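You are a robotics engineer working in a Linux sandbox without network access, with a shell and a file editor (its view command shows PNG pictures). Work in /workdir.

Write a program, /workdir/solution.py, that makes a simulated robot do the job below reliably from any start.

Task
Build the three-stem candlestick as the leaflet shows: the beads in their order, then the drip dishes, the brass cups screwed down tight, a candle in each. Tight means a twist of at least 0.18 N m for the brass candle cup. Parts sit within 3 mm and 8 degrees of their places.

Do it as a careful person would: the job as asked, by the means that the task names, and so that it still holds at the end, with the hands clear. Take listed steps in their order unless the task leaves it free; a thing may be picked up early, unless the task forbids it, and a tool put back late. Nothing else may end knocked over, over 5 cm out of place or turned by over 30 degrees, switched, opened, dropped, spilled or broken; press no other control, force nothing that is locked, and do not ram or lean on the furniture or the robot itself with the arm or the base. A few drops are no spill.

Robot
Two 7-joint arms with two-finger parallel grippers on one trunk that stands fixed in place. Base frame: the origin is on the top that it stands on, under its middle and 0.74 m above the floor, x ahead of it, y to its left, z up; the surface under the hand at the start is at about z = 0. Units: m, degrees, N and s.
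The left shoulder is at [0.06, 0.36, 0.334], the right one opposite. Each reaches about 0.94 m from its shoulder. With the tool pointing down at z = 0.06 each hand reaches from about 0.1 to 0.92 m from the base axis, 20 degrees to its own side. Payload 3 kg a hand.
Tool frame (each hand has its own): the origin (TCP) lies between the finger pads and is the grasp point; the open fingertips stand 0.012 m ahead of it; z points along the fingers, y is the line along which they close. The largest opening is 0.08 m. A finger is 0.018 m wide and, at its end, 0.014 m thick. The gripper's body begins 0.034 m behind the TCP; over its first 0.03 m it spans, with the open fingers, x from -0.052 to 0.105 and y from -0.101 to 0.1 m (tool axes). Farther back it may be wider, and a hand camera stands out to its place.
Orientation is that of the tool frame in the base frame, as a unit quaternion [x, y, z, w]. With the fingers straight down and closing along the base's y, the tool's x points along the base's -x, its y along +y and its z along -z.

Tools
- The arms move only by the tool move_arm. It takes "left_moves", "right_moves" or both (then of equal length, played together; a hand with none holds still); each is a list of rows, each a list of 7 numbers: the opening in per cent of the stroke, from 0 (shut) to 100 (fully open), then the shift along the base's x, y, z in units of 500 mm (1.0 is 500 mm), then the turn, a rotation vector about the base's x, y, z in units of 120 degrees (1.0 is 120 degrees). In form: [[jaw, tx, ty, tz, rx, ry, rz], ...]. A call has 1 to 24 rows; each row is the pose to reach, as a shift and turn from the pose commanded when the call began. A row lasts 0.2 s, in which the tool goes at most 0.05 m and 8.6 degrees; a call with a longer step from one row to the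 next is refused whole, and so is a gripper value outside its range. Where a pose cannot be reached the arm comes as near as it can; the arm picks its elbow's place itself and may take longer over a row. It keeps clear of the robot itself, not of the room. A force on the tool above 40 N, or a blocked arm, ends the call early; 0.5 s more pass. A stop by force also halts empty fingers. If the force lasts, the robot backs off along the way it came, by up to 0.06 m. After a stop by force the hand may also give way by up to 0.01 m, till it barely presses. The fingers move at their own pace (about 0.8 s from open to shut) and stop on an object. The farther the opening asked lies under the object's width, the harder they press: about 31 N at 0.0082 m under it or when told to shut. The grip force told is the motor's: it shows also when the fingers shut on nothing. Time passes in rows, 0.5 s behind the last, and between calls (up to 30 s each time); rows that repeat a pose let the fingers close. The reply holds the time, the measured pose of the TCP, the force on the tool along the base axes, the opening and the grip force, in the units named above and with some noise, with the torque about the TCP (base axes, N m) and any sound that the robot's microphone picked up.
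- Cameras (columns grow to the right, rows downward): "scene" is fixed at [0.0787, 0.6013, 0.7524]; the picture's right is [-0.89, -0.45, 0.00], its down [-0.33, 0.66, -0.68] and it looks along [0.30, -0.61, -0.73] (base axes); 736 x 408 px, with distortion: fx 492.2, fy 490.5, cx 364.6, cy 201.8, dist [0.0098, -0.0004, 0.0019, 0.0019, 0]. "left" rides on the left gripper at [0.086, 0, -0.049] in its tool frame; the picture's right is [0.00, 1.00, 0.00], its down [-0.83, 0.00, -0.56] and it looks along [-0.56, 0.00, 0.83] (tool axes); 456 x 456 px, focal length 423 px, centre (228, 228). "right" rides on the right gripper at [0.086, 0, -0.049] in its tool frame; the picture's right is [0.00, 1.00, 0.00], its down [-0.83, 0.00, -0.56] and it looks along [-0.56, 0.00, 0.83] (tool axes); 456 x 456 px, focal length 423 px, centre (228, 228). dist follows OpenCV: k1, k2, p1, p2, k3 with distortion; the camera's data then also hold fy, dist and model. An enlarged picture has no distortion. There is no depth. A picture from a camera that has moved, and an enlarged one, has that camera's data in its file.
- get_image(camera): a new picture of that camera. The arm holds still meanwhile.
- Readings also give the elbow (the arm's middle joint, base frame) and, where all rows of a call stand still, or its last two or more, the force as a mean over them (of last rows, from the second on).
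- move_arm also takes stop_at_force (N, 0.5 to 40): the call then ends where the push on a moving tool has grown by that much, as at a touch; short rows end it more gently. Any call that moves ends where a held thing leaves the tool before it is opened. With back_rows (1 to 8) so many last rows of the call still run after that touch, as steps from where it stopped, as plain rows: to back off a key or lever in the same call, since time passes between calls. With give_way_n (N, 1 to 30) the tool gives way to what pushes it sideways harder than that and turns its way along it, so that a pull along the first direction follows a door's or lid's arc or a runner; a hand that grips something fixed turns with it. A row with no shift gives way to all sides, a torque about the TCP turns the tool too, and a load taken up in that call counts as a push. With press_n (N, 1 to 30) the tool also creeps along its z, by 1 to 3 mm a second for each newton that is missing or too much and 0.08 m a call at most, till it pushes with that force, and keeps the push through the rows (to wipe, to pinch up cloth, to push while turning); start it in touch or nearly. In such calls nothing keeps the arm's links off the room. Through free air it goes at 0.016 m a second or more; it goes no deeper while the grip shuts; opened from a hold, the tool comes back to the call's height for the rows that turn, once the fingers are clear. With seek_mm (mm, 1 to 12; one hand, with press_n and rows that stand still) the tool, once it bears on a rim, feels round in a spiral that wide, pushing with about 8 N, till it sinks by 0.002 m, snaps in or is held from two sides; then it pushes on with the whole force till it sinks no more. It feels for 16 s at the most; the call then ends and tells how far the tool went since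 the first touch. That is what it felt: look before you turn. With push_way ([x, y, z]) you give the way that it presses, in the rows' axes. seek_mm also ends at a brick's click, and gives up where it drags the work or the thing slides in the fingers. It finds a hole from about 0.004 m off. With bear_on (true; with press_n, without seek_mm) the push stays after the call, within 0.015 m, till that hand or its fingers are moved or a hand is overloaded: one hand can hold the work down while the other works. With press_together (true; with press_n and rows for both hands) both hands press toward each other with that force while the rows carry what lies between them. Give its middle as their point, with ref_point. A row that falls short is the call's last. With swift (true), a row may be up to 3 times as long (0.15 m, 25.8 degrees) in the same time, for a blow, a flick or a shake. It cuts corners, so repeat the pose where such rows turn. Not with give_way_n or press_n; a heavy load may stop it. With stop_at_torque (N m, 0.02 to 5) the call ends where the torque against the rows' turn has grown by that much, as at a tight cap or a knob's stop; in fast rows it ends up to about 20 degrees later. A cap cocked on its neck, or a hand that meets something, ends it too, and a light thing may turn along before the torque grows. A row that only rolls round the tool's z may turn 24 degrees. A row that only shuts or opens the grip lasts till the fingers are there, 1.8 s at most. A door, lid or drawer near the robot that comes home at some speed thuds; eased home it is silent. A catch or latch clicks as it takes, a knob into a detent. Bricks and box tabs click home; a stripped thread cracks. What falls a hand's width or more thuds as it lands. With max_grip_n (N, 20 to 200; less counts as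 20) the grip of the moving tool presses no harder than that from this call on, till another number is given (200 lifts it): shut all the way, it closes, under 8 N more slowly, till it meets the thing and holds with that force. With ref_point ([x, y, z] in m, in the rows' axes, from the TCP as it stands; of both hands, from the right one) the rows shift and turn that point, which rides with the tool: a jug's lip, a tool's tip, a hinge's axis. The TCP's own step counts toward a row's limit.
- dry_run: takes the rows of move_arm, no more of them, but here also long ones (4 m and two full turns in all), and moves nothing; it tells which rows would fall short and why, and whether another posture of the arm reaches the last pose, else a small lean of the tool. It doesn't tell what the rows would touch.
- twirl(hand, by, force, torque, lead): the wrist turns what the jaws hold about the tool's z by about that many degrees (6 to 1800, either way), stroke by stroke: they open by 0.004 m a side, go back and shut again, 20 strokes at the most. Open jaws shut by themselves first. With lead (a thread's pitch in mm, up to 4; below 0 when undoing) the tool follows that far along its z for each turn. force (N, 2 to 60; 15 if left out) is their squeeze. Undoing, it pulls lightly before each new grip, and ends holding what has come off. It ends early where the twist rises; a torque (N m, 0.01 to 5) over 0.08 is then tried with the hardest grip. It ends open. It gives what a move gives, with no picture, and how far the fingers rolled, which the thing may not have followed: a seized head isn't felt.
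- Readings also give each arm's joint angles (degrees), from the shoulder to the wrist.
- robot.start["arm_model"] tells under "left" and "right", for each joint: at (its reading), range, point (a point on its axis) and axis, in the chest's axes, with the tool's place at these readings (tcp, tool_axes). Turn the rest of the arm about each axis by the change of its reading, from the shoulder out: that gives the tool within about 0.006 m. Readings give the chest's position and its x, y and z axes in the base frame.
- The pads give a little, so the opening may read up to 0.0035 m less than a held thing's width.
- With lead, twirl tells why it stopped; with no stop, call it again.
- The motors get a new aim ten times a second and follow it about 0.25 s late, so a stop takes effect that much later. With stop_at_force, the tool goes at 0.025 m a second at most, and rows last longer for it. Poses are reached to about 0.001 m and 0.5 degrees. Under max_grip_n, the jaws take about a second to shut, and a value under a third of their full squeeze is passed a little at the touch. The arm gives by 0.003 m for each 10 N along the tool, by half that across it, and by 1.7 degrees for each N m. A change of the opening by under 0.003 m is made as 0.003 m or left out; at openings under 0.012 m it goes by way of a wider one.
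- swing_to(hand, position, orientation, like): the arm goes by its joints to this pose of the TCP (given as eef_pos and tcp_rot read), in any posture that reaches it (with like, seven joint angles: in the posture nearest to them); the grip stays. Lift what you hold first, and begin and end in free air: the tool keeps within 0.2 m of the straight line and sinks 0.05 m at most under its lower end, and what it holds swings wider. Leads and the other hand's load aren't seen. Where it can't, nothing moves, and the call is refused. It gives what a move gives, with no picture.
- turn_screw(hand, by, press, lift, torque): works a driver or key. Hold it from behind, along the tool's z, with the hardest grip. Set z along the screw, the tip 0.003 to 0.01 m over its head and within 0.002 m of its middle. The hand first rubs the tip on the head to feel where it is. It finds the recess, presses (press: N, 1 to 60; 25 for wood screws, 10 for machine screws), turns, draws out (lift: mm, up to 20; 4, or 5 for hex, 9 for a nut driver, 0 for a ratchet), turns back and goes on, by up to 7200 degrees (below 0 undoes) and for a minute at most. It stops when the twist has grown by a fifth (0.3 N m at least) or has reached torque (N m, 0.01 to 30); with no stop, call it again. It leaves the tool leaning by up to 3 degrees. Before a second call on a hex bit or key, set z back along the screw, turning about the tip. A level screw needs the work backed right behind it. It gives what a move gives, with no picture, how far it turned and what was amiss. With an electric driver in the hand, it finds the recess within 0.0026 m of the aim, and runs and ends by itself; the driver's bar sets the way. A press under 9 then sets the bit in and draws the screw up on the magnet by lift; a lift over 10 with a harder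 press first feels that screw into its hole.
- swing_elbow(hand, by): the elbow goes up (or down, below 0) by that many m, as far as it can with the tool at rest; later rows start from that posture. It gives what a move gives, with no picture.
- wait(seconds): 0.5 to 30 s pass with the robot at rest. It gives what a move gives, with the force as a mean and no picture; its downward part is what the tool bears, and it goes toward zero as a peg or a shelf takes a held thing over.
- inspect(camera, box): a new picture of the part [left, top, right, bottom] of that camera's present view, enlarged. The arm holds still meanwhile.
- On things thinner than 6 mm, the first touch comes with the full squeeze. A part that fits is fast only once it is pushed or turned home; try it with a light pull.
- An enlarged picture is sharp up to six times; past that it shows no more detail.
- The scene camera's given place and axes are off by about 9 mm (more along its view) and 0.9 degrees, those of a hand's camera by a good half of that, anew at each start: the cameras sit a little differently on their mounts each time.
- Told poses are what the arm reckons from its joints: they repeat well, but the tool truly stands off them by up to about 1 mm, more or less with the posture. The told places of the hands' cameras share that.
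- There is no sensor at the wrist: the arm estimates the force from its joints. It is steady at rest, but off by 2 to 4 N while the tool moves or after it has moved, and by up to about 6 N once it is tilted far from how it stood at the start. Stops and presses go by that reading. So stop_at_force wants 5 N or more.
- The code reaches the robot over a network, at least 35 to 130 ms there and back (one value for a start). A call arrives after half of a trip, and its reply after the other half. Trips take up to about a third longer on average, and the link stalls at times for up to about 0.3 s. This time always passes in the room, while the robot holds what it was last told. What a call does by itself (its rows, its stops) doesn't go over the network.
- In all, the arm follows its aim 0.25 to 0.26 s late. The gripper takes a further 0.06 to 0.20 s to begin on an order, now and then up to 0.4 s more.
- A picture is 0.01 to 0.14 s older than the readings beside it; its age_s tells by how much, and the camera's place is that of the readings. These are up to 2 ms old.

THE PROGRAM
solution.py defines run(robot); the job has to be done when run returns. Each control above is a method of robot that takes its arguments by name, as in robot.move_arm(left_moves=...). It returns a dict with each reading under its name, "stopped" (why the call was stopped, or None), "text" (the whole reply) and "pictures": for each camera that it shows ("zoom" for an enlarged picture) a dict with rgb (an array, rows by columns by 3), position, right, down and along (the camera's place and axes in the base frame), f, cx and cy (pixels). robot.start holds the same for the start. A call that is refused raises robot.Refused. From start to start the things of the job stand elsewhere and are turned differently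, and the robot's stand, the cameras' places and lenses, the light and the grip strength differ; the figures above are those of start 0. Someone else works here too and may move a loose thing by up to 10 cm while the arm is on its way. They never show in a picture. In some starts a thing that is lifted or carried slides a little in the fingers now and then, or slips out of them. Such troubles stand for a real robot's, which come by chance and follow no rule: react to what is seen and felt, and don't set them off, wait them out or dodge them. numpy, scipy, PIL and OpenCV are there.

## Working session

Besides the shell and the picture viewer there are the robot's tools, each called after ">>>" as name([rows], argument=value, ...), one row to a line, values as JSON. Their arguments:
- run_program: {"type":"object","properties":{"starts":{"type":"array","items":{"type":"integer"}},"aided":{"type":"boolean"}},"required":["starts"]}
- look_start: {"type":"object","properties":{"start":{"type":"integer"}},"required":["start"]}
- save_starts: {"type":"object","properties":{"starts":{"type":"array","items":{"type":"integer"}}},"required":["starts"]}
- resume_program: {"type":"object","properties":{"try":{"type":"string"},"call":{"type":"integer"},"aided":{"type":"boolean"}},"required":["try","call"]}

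Start 0 reads:
t: 0.0
left_eef_pos: [0.4348, 0.305, 0.3362]
left_tcp_rot: [-0.002, 1.0, -0.001, -0.001]
left_wrist_force: [0.0, 0.0, 0.0]
left_wrist_torque: [0.0, 0.0, 0.0]
left_grip_width: 0.0799
left_grip_force: 0.1
left_joint angles: [6.7, -30.1, 1.6, 147.8, 1.0, 62.4, 7.8]
left_elbow: [-0.0268, 0.3681, 0.649]
right_eef_pos: [0.576, -0.0411, 0.3233]
right_tcp_rot: [-0.001, 1.0, 0.0, 0.0]
right_wrist_force: [0.0, 0.0, 0.0]
right_wrist_torque: [0.0, 0.0, 0.0]
right_grip_width: 0.0799
right_grip_force: 0.1
right_joint angles: [-4.1, 13.1, 38.6, 106.2, -9.1, 63.7, 37.8]
right_elbow: [0.1979, -0.318, 0.6269]
chest position: [-0.0002, -0.0, 0.3339]
chest axes: [[1.0, 0.0004, 0.0], [-0.0004, 1.0, 0.0], [0.0, 0.0, 1.0]]
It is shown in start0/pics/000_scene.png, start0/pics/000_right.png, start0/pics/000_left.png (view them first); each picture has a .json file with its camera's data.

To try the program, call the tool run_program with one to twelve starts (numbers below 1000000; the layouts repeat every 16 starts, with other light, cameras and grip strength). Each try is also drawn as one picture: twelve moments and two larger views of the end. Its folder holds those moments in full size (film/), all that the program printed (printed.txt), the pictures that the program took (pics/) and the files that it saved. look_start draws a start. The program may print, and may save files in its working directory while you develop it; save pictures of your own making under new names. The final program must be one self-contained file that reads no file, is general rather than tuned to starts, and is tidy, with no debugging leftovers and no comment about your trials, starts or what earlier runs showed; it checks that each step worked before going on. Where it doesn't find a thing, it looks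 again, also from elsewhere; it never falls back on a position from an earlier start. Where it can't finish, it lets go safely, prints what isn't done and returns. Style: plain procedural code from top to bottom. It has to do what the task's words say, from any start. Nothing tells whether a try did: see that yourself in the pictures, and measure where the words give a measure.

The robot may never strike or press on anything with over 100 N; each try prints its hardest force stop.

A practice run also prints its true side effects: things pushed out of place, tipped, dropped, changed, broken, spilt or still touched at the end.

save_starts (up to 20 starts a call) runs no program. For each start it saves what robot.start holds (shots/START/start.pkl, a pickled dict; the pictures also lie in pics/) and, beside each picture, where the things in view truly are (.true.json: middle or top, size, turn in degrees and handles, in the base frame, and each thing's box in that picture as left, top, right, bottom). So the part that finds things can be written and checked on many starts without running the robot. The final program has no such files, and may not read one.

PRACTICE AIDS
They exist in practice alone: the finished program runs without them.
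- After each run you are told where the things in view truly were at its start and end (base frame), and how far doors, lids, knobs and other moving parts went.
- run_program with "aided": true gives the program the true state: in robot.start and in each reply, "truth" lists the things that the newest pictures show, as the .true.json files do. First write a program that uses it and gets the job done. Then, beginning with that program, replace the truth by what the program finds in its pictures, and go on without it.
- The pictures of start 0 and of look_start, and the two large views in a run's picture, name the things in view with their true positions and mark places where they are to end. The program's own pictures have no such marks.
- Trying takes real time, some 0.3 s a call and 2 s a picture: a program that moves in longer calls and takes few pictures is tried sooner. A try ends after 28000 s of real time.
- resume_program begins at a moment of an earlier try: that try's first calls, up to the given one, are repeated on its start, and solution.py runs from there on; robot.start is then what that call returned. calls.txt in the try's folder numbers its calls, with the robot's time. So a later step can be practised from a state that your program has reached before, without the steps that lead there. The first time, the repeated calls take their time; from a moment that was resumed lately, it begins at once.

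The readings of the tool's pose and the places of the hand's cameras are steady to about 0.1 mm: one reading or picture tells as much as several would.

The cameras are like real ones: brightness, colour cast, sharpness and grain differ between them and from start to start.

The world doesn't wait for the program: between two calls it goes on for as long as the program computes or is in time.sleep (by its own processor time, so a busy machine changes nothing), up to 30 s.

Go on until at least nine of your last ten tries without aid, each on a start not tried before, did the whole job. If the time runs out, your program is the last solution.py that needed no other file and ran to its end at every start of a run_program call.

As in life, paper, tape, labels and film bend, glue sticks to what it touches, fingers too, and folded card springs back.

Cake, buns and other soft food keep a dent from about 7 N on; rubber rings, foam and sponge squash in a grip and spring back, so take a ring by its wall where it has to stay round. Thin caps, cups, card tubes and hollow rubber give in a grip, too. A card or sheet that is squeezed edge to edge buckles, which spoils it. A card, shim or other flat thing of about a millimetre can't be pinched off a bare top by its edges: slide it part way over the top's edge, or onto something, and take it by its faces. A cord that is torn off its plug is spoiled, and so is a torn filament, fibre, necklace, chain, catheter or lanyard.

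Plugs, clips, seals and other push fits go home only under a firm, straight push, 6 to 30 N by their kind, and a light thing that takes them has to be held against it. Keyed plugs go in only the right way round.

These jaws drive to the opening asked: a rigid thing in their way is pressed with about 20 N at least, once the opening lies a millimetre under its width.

```bash
cd /workdir; ls -laR . | head -50; cat start0/pics/*.json; nproc; free -g; python3 -c "import cv2, scipy, numpy; print(cv2.__version__, scipy.__version__, numpy.__version__)"; pip list 2>/dev/null
```

```text
.:
total 16
drwxr-xr-x  4 agent agent 4096 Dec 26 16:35 .
drwxr-xr-x 22 root  root  4096 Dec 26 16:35 ..
drwxr-xr-x  2 agent agent 4096 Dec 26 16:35 pics
drwxr-xr-x  3 agent agent 4096 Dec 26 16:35 start0

./pics:
total 8
drwxr-xr-x 2 agent agent 4096 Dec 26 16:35 .
drwxr-xr-x 4 agent agent 4096 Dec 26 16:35 ..

./start0:
total 12
drwxr-xr-x 3 agent agent 4096 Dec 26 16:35 .
drwxr-xr-x 4 agent agent 4096 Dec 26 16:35 ..
drwxr-xr-x 2 agent agent 4096 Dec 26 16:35 pics

./start0/pics:
total 900
drwxr-xr-x 2 agent agent   4096 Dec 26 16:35 .
drwxr-xr-x 3 agent agent   4096 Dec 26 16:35 ..
-rw-r--r-- 1 agent agent    195 Jan  1  1970 000_left.json
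-rw-r--r-- 1 agent agent 203670 Jan  1  1970 000_left.png
-rw-r--r-- 1 agent agent    196 Jan  1  1970 000_right.json
-rw-r--r-- 1 agent agent 252789 Jan  1  1970 000_right.png
-rw-r--r-- 1 agent agent    276 Jan  1  1970 000_scene.json
-rw-r--r-- 1 agent agent 439479 Jan  1  1970 000_scene.png
{"position": [0.3488, 0.3035, 0.3854], "right": [-0.0044, 1.0, -0.001], "down": [0.8286, 0.0043, 0.5599], "along": [0.5599, 0.0018, -0.8286], "f": 422.7, "cx": 228.0, "cy": 228.0, "age_s": 0.033}{"position": [0.4902, -0.0408, 0.3724], "right": [-0.0021, 1.0, 0.0005], "down": [0.8273, 0.0015, 0.5618], "along": [0.5618, 0.0017, -0.8273], "f": 422.7, "cx": 228.0, "cy": 228.0, "age_s": 0.017}{"position": [0.0787, 0.6013, 0.7524], "right": [-0.8938, -0.4485, 0.0], "down": [-0.329, 0.6555, -0.6798], "along": [0.3049, -0.6076, -0.7334], "f": 492.2, "cx": 364.6, "cy": 201.8, "fy": 490.5, "dist": [0.0098, -0.0004, 0.0019, 0.0019, 0], "model": "radial", "age_s": 0.047}2
               total        used        free      shared  buff/cache   available
Mem:               3           0           3           0           0           3
Swap:              0           0           0
4.12.0 1.16.1 2.3.5
```

View /workdir/start0/pics/000_scene.png

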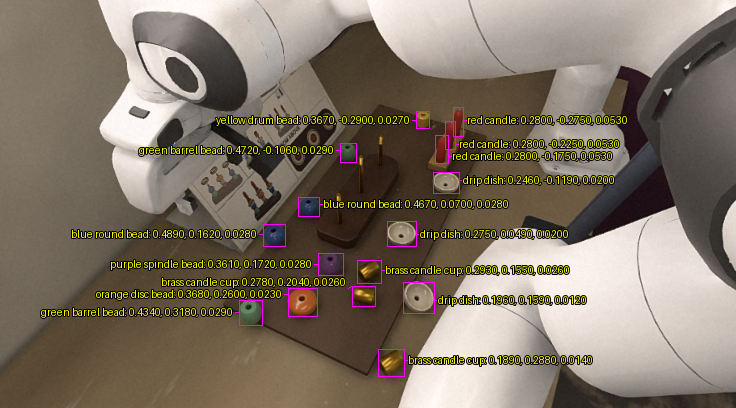

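View /workdir/start0/pics/000_right.png

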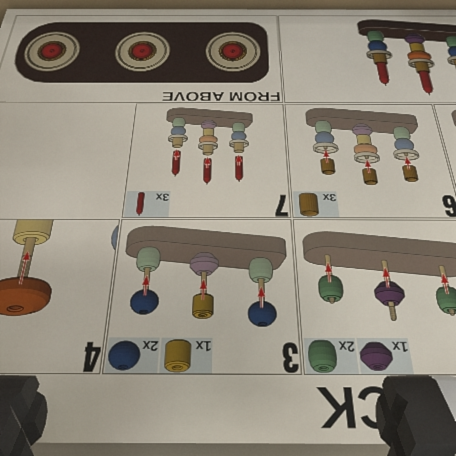

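View /workdir/start0/pics/000_left.png

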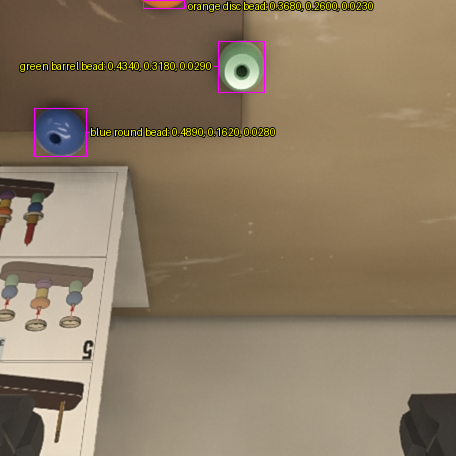

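>>> save_starts(starts=[0,1,2,3,4,5,6,7,8,9,10,11,12,13,14,15])

```text
shots/0: start.pkl, pics/000_scene.true.json, pics/000_right.true.json, pics/000_left.true.json
shots/1: start.pkl, pics/000_scene.true.json, pics/000_right.true.json, pics/000_left.true.json
shots/2: start.pkl, pics/000_scene.true.json, pics/000_right.true.json, pics/000_left.true.json
shots/3: start.pkl, pics/000_scene.true.json, pics/000_right.true.json, pics/000_left.true.json
shots/4: start.pkl, pics/000_scene.true.json, pics/000_right.true.json, pics/000_left.true.json
shots/5: start.pkl, pics/000_scene.true.json, pics/000_right.true.json, pics/000_left.true.json
shots/6: start.pkl, pics/000_scene.true.json, pics/000_right.true.json, pics/000_left.true.json
shots/7: start.pkl, pics/000_scene.true.json, pics/000_right.true.json, pics/000_left.true.json
shots/8: start.pkl, pics/000_scene.true.json, pics/000_right.true.json, pics/000_left.true.json
shots/9: start.pkl, pics/000_scene.true.json, pics/000_right.true.json, pics/000_left.true.json
shots/10: start.pkl, pics/000_scene.true.json, pics/000_right.true.json, pics/000_left.true.json
shots/11: start.pkl, pics/000_scene.true.json, pics/000_right.true.json, pics/000_left.true.json
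shots/12: start.pkl, pics/000_scene.true.json, pics/000_right.true.json, pics/000_left.true.json
shots/13: start.pkl, pics/000_scene.true.json, pics/000_right.true.json, pics/000_left.true.json
shots/14: start.pkl, pics/000_scene.true.json, pics/000_right.true.json, pics/000_left.true.json
shots/15: start.pkl, pics/000_scene.true.json, pics/000_right.true.json, pics/000_left.true.json
```

>>> look_start(start=1)

```text
t: 0.0
left_eef_pos: [0.4781, 0.2451, 0.2828]
left_tcp_rot: [0.0, 1.0, 0.0, 0.0]
left_wrist_force: [0.0, 0.0, 0.0]
left_wrist_torque: [0.0, 0.0, 0.0]
left_grip_width: 0.0799
left_grip_force: 0.0
left_joint angles: [-0.6, -16.7, 15.7, 143.9, 5.6, 52.3, 11.0]
left_elbow: [0.0449, 0.3379, 0.66]
right_eef_pos: [0.6257, -0.2111, 0.3108]
right_tcp_rot: [0.0, 1.0, 0.0, 0.0]
right_wrist_force: [0.0, 0.0, 0.0]
right_wrist_torque: [0.0, 0.0, 0.0]
right_grip_width: 0.0799
right_grip_force: 0.0
right_joint angles: [9.7, 7.4, 5.3, 112.4, -0.8, 60.2, 15.3]
right_elbow: [0.1789, -0.3321, 0.6369]
chest position: [-0.0001, 0.0, 0.334]
chest axes: [[1.0, 0.0, 0.0], [0.0, 1.0, 0.0], [0.0, 0.0, 1.0]]
pictures: runs/002_start1/pics/000_scene.png, runs/002_start1/pics/000_right.png, runs/002_start1/pics/000_left.png
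```

```bash
cd /workdir; ls -R shots/0; cat shots/0/pics/000_scene.true.json; echo; cat shots/0/pics/000_right.true.json; echo; python3 -c "
import pickle
s=pickle.load(open('shots/0/start.pkl','rb'))
for k,v in s.items():
    if k=='pictures':
        for c,p in v.items(): print(c,{a:(b if a!='rgb' else b.shape) for a,b in p.items()})
    else: print(k,':',v)
"
```

```text
shots/0:
pics
start.pkl

shots/0/pics:
000_left.json
000_left.png
000_left.true.json
000_right.json
000_right.png
000_right.true.json
000_scene.json
000_scene.png
000_scene.true.json
{"time_s": 0.0, "things": [{"name": "green barrel bead", "centre": [0.434, 0.318, 0.029], "size": [0.036, 0.036, 0.034], "yaw": -92.0, "tilt": 0, "foot_top_z": [0.012, 0.046], "box": [239, 300, 262, 325]}, {"name": "blue round bead", "centre": [0.467, 0.07, 0.028], "size": [0.042, 0.042, 0.032], "yaw": 14.0, "tilt": 0, "foot_top_z": [0.012, 0.044], "box": [298, 197, 319, 216]}, {"name": "drip dish", "centre": [0.275, 0.049, 0.02], "size": [0.054, 0.054, 0.016], "yaw": 88.0, "tilt": 0, "foot_top_z": [0.012, 0.028], "box": [387, 221, 416, 246]}, {"name": "purple spindle bead", "centre": [0.361, 0.172, 0.028], "size": [0.044, 0.044, 0.032], "yaw": 43.0, "tilt": 0, "foot_top_z": [0.012, 0.044], "box": [318, 253, 343, 275]}, {"name": "yellow drum bead", "centre": [0.367, -0.29, 0.027], "size": [0.03, 0.03, 0.03], "yaw": -1.0, "tilt": 0, "foot_top_z": [0.012, 0.042], "box": [416, 111, 429, 128]}, {"name": "orange disc bead", "centre": [0.368, 0.26, 0.023], "size": [0.05, 0.05, 0.022], "yaw": -157.0, "tilt": 0, "foot_top_z": [0.012, 0.034], "box": [288, 288, 317, 316]}, {"name": "drip dish", "centre": [0.196, 0.159, 0.012], "size": [0.054, 0.054, 0.016], "yaw": -102.0, "tilt": 19, "foot_top_z": [-0.006, 0.031], "box": [403, 282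, 434, 313]}, {"name": "green barrel bead", "centre": [0.472, -0.106, 0.029], "size": [0.036, 0.036, 0.034], "yaw": -157.0, "tilt": 0, "foot_top_z": [0.012, 0.046], "box": [340, 143, 356, 162]}, {"name": "blue round bead", "centre": [0.489, 0.162, 0.028], "size": [0.042, 0.042, 0.032], "yaw": 164.0, "tilt": 0, "foot_top_z": [0.012, 0.044], "box": [263, 224, 285, 246]}, {"name": "drip dish", "centre": [0.246, -0.119, 0.02], "size": [0.054, 0.054, 0.016], "yaw": -80.0, "tilt": 0, "foot_top_z": [0.012, 0.028], "box": [433, 172, 459, 193]}, {"name": "red candle", "centre": [0.28, -0.175, 0.053], "size": [0.02, 0.02, 0.082], "yaw": -90.0, "tilt": 0, "foot_top_z": [0.012, 0.094], "box": [435, 135, 448, 163]}, {"name": "red candle", "centre": [0.28, -0.225, 0.053], "size": [0.02, 0.02, 0.082], "yaw": -90.0, "tilt": 0, "foot_top_z": [0.012, 0.094], "box": [445, 121, 455, 149]}, {"name": "red candle", "centre": [0.28, -0.275, 0.053], "size": [0.02, 0.02, 0.082], "yaw": -90.0, "tilt": 0, "foot_top_z": [0.012, 0.094], "box": [453, 107, 463, 136]}, {"name": "brass candle cup", "centre": [0.293, 0.155, 0.026], "size": [0.028, 0.028, 0.034], "yaw": 0.0, "tilt": 90, "foot_top_z": [0.012, 0.04], "box": [357, 260, 381, 283]}, {"name": "brass candle cup", "centre": [0.278, 0.204, 0.026], "size": [0.028, 0.028, 0.034], "yaw": -4.0, "tilt": 90, "foot_top_z": [0.012, 0.04], "box": [352, 286, 375, 306]}, {"name": "brass candle cup", "centre": [0.189, 0.288, 0.014], "size": [0.028, 0.028, 0.034], "yaw": 58.0, "tilt": 90, "foot_top_z": [0.0, 0.028], "box": [378, 349, 404, 376]}]}
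{"time_s": 0.0, "things": [{"name": "green barrel bead", "centre": [0.434, 0.318, 0.029], "size": [0.036, 0.036, 0.034], "yaw": -92.0, "tilt": 0, "foot_top_z": [0.012, 0.046]}, {"name": "blue round bead", "centre": [0.467, 0.07, 0.028], "size": [0.042, 0.042, 0.032], "yaw": 14.0, "tilt": 0, "foot_top_z": [0.012, 0.044]}, {"name": "drip dish", "centre": [0.275, 0.049, 0.02], "size": [0.054, 0.054, 0.016], "yaw": 88.0, "tilt": 0, "foot_top_z": [0.012, 0.028]}, {"name": "purple spindle bead", "centre": [0.361, 0.172, 0.028], "size": [0.044, 0.044, 0.032], "yaw": 43.0, "tilt": 0, "foot_top_z": [0.012, 0.044]}, {"name": "yellow drum bead", "centre": [0.367, -0.29, 0.027], "size": [0.03, 0.03, 0.03], "yaw": -1.0, "tilt": 0, "foot_top_z": [0.012, 0.042]}, {"name": "orange disc bead", "centre": [0.368, 0.26, 0.023], "size": [0.05, 0.05, 0.022], "yaw": -157.0, "tilt": 0, "foot_top_z": [0.012, 0.034]}, {"name": "drip dish", "centre": [0.196, 0.159, 0.012], "size": [0.054, 0.054, 0.016], "yaw": -102.0, "tilt": 19, "foot_top_z": [-0.006, 0.031]}, {"name": "green barrel bead", "centre": [0.472, -0.106, 0.029], "size": [0.036, 0.036, 0.034], "yaw": -157.0, "tilt": 0, "foot_top_z": [0.012, 0.046]}, {"name": "blue round bead", "centre": [0.489, 0.162, 0.028], "size": [0.042, 0.042, 0.032], "yaw": 164.0, "tilt": 0, "foot_top_z": [0.012, 0.044]}, {"name": "drip dish", "centre": [0.246, -0.119, 0.02], "size": [0.054, 0.054, 0.016], "yaw": -80.0, "tilt": 0, "foot_top_z": [0.012, 0.028]}, {"name": "red candle", "centre": [0.28, -0.175, 0.053], "size": [0.02, 0.02, 0.082], "yaw": -90.0, "tilt": 0, "foot_top_z": [0.012, 0.094]}, {"name": "red candle", "centre": [0.28, -0.225, 0.053], "size": [0.02, 0.02, 0.082], "yaw": -90.0, "tilt": 0, "foot_top_z": [0.012, 0.094]}, {"name": "red candle", "centre":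 [0.28, -0.275, 0.053], "size": [0.02, 0.02, 0.082], "yaw": -90.0, "tilt": 0, "foot_top_z": [0.012, 0.094]}, {"name": "brass candle cup", "centre": [0.293, 0.155, 0.026], "size": [0.028, 0.028, 0.034], "yaw": 0.0, "tilt": 90, "foot_top_z": [0.012, 0.04]}, {"name": "brass candle cup", "centre": [0.278, 0.204, 0.026], "size": [0.028, 0.028, 0.034], "yaw": -4.0, "tilt": 90, "foot_top_z": [0.012, 0.04]}, {"name": "brass candle cup", "centre": [0.189, 0.288, 0.014], "size": [0.028, 0.028, 0.034], "yaw": 58.0, "tilt": 90, "foot_top_z": [0.0, 0.028]}]}
stopped : None
text : t: 0.0
left_eef_pos: [0.4348, 0.305, 0.3362]
left_tcp_rot: [-0.002, 1.0, -0.001, -0.001]
left_wrist_force: [0.0, 0.0, 0.0]
left_wrist_torque: [0.0, 0.0, 0.0]
left_grip_width: 0.0799
left_grip_force: 0.1
left_joint angles: [6.7, -30.1, 1.6, 147.8, 1.0, 62.4, 7.8]
left_elbow: [-0.0268, 0.3681, 0.649]
right_eef_pos: [0.576, -0.0411, 0.3233]
right_tcp_rot: [-0.001, 1.0, 0.0, 0.0]
right_wrist_force: [0.0, 0.0, 0.0]
right_wrist_torque: [0.0, 0.0, 0.0]
right_grip_width: 0.0799
right_grip_force: 0.1
right_joint angles: [-4.1, 13.1, 38.6, 106.2, -9.1, 63.7, 37.8]
right_elbow: [0.1979, -0.318, 0.6269]
chest position: [-0.0002, -0.0, 0.3339]
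chest axes: [[1.0, 0.0004, 0.0], [-0.0004, 1.0, 0.0], [0.0, 0.0, 1.0]]
t : 0.0
left_eef_pos : [0.4348, 0.305, 0.3362]
left_tcp_rot : [-0.002, 1.0, -0.001, -0.001]
left_wrist_force : [0.0, 0.0, 0.0]
left_wrist_torque : [0.0, 0.0, 0.0]
left_grip_width : 0.0799
left_grip_force : 0.1
left_joint angles : [6.7, -30.1, 1.6, 147.8, 1.0, 62.4, 7.8]
left_elbow : [-0.0268, 0.3681, 0.649]
right_eef_pos : [0.576, -0.0411, 0.3233]
right_tcp_rot : [-0.001, 1.0, 0.0, 0.0]
right_wrist_force : [0.0, 0.0, 0.0]
right_wrist_torque : [0.0, 0.0, 0.0]
right_grip_width : 0.0799
right_grip_force : 0.1
right_joint angles : [-4.1, 13.1, 38.6, 106.2, -9.1, 63.7, 37.8]
right_elbow : [0.1979, -0.318, 0.6269]
chest position : [-0.0002, -0.0, 0.3339]
chest axes : [[1.0, 0.0004, 0.0], [-0.0004, 1.0, 0.0], [0.0, 0.0, 1.0]]
scene {'position': array([0.0787, 0.6013, 0.7524]), 'right': array([-0.8938, -0.4485,  0.    ]), 'down': array([-0.329 ,  0.6555, -0.6798]), 'along': array([ 0.3049, -0.6076, -0.7334]), 'f': 492.2, 'cx': 364.6, 'cy': 201.8, 'fy': 490.5, 'dist': array([ 0.0098, -0.0004,  0.0019,  0.0019,  0.    ]), 'model': 'radial', 'age_s': 0.047, 'rgb': (408, 736, 3)}
right {'position': array([ 0.4902, -0.0408,  0.3724]), 'right': array([-2.1e-03,  1.0e+00,  5.0e-04]), 'down': array([0.8273, 0.0015, 0.5618]), 'along': array([ 0.5618,  0.0017, -0.8273]), 'f': 422.7, 'cx': 228.0, 'cy': 228.0, 'age_s': 0.017, 'rgb': (456, 456, 3)}
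left {'position': array([0.3488, 0.3035, 0.3854]), 'right': array([-0.0044,  1.    , -0.001 ]), 'down': array([0.8286, 0.0043, 0.5599]), 'along': array([ 0.5599,  0.0018, -0.8286]), 'f': 422.7, 'cx': 228.0, 'cy': 228.0, 'age_s': 0.033, 'rgb': (456, 456, 3)}
arm_model : {'left': {'at': [6.65, -30.08, 1.55, 147.76, 0.95, 62.42, 7.76], 'range': [[-164.0, 164.0], [-99.0, 99.0], [-164.0, 164.0], [6.0, 174.0], [-164.0, 164.0], [-33.0, 179.0], [-209.0, 119.0]], 'point': [[0.06, 0.36, 0.0], [0.06, 0.36, 0.0], [-0.0973, 0.3783, 0.2735], [-0.0267, 0.3679, 0.3148], [0.3482, 0.3166, 0.2094], [0.3482, 0.3166, 0.2094], [0.4352, 0.305, 0.1023]], 'axis': [[0.0, 0.0, -1.0], [0.1159, 0.9933, 0.0], [0.4978, -0.0581, -0.8654], [0.1391, 0.9902, 0.0136], [-0.8778, 0.1169, 0.4646], [0.1314, 0.9913, -0.0012], [0.002, 0.0009, 1.0]], 'slides': [False, False, False, False, False, False, False], 'tcp': [0.435, 0.3049, 0.0023], 'tool_axes': [[-1.0, -0.0035, 0.002], [-0.0035, 1.0, -0.0009], [-0.002, -0.0009, -1.0]]}, 'right': {'at': [-4.06, 13.13, 38.56, 106.23, -9.08, 63.68, 37.77], 'range': [[-164.0, 164.0], [-99.0, 99.0], [-164.0, 164.0], [6.0, 174.0], [-164.0, 164.0], [-33.0, 179.0], [-209.0, 119.0]], 'point': [[0.06, -0.36, 0.0], [0.06, -0.36, 0.0], [0.1316, -0.3651, 0.3078], [0.1979, -0.3182, 0.2931], [0.5064, -0.0953, 0.1961], [0.5064, -0.0953, 0.1961], [0.5759, -0.0412, 0.0892]], 'axis': [[0.0, 0.0, 1.0], [0.0707, 0.9975, 0.0], [0.2267, -0.0161, 0.9738], [-0.5503, 0.8229, 0.1417], [0.7083, 0.5498, -0.4428], [-0.6132, 0.79, 0.0001], [0.0004, 0.0005, -1.0]], 'slides': [False, False, False, False, False, False, False], 'tcp': [0.576, -0.0412, -0.0108], 'tool_axes': [[-1.0, -0.0009, -0.0004], [-0.0009, 1.0, 0.0005], [0.0004, 0.0005, -1.0]]}}
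```

```bash
cd /workdir; mkdir -p view; python3 -c "
import pickle,cv2,numpy as np
for g in range(4):
    ims=[]
    for i in range(g*4,g*4+4):
        s=pickle.load(open(f'shots/{i}/start.pkl','rb'))
        im=s['pictures']['scene']['rgb'][:,:,::-1].copy()
        cv2.putText(im,str(i),(5,25),0,1,(0,255,255),2)
        ims.append(im)
    cv2.imwrite(f'view/sc{g}.png',np.vstack([np.hstack(ims[:2]),np.hstack(ims[2:])]))
"
```

```text
(no output)
```

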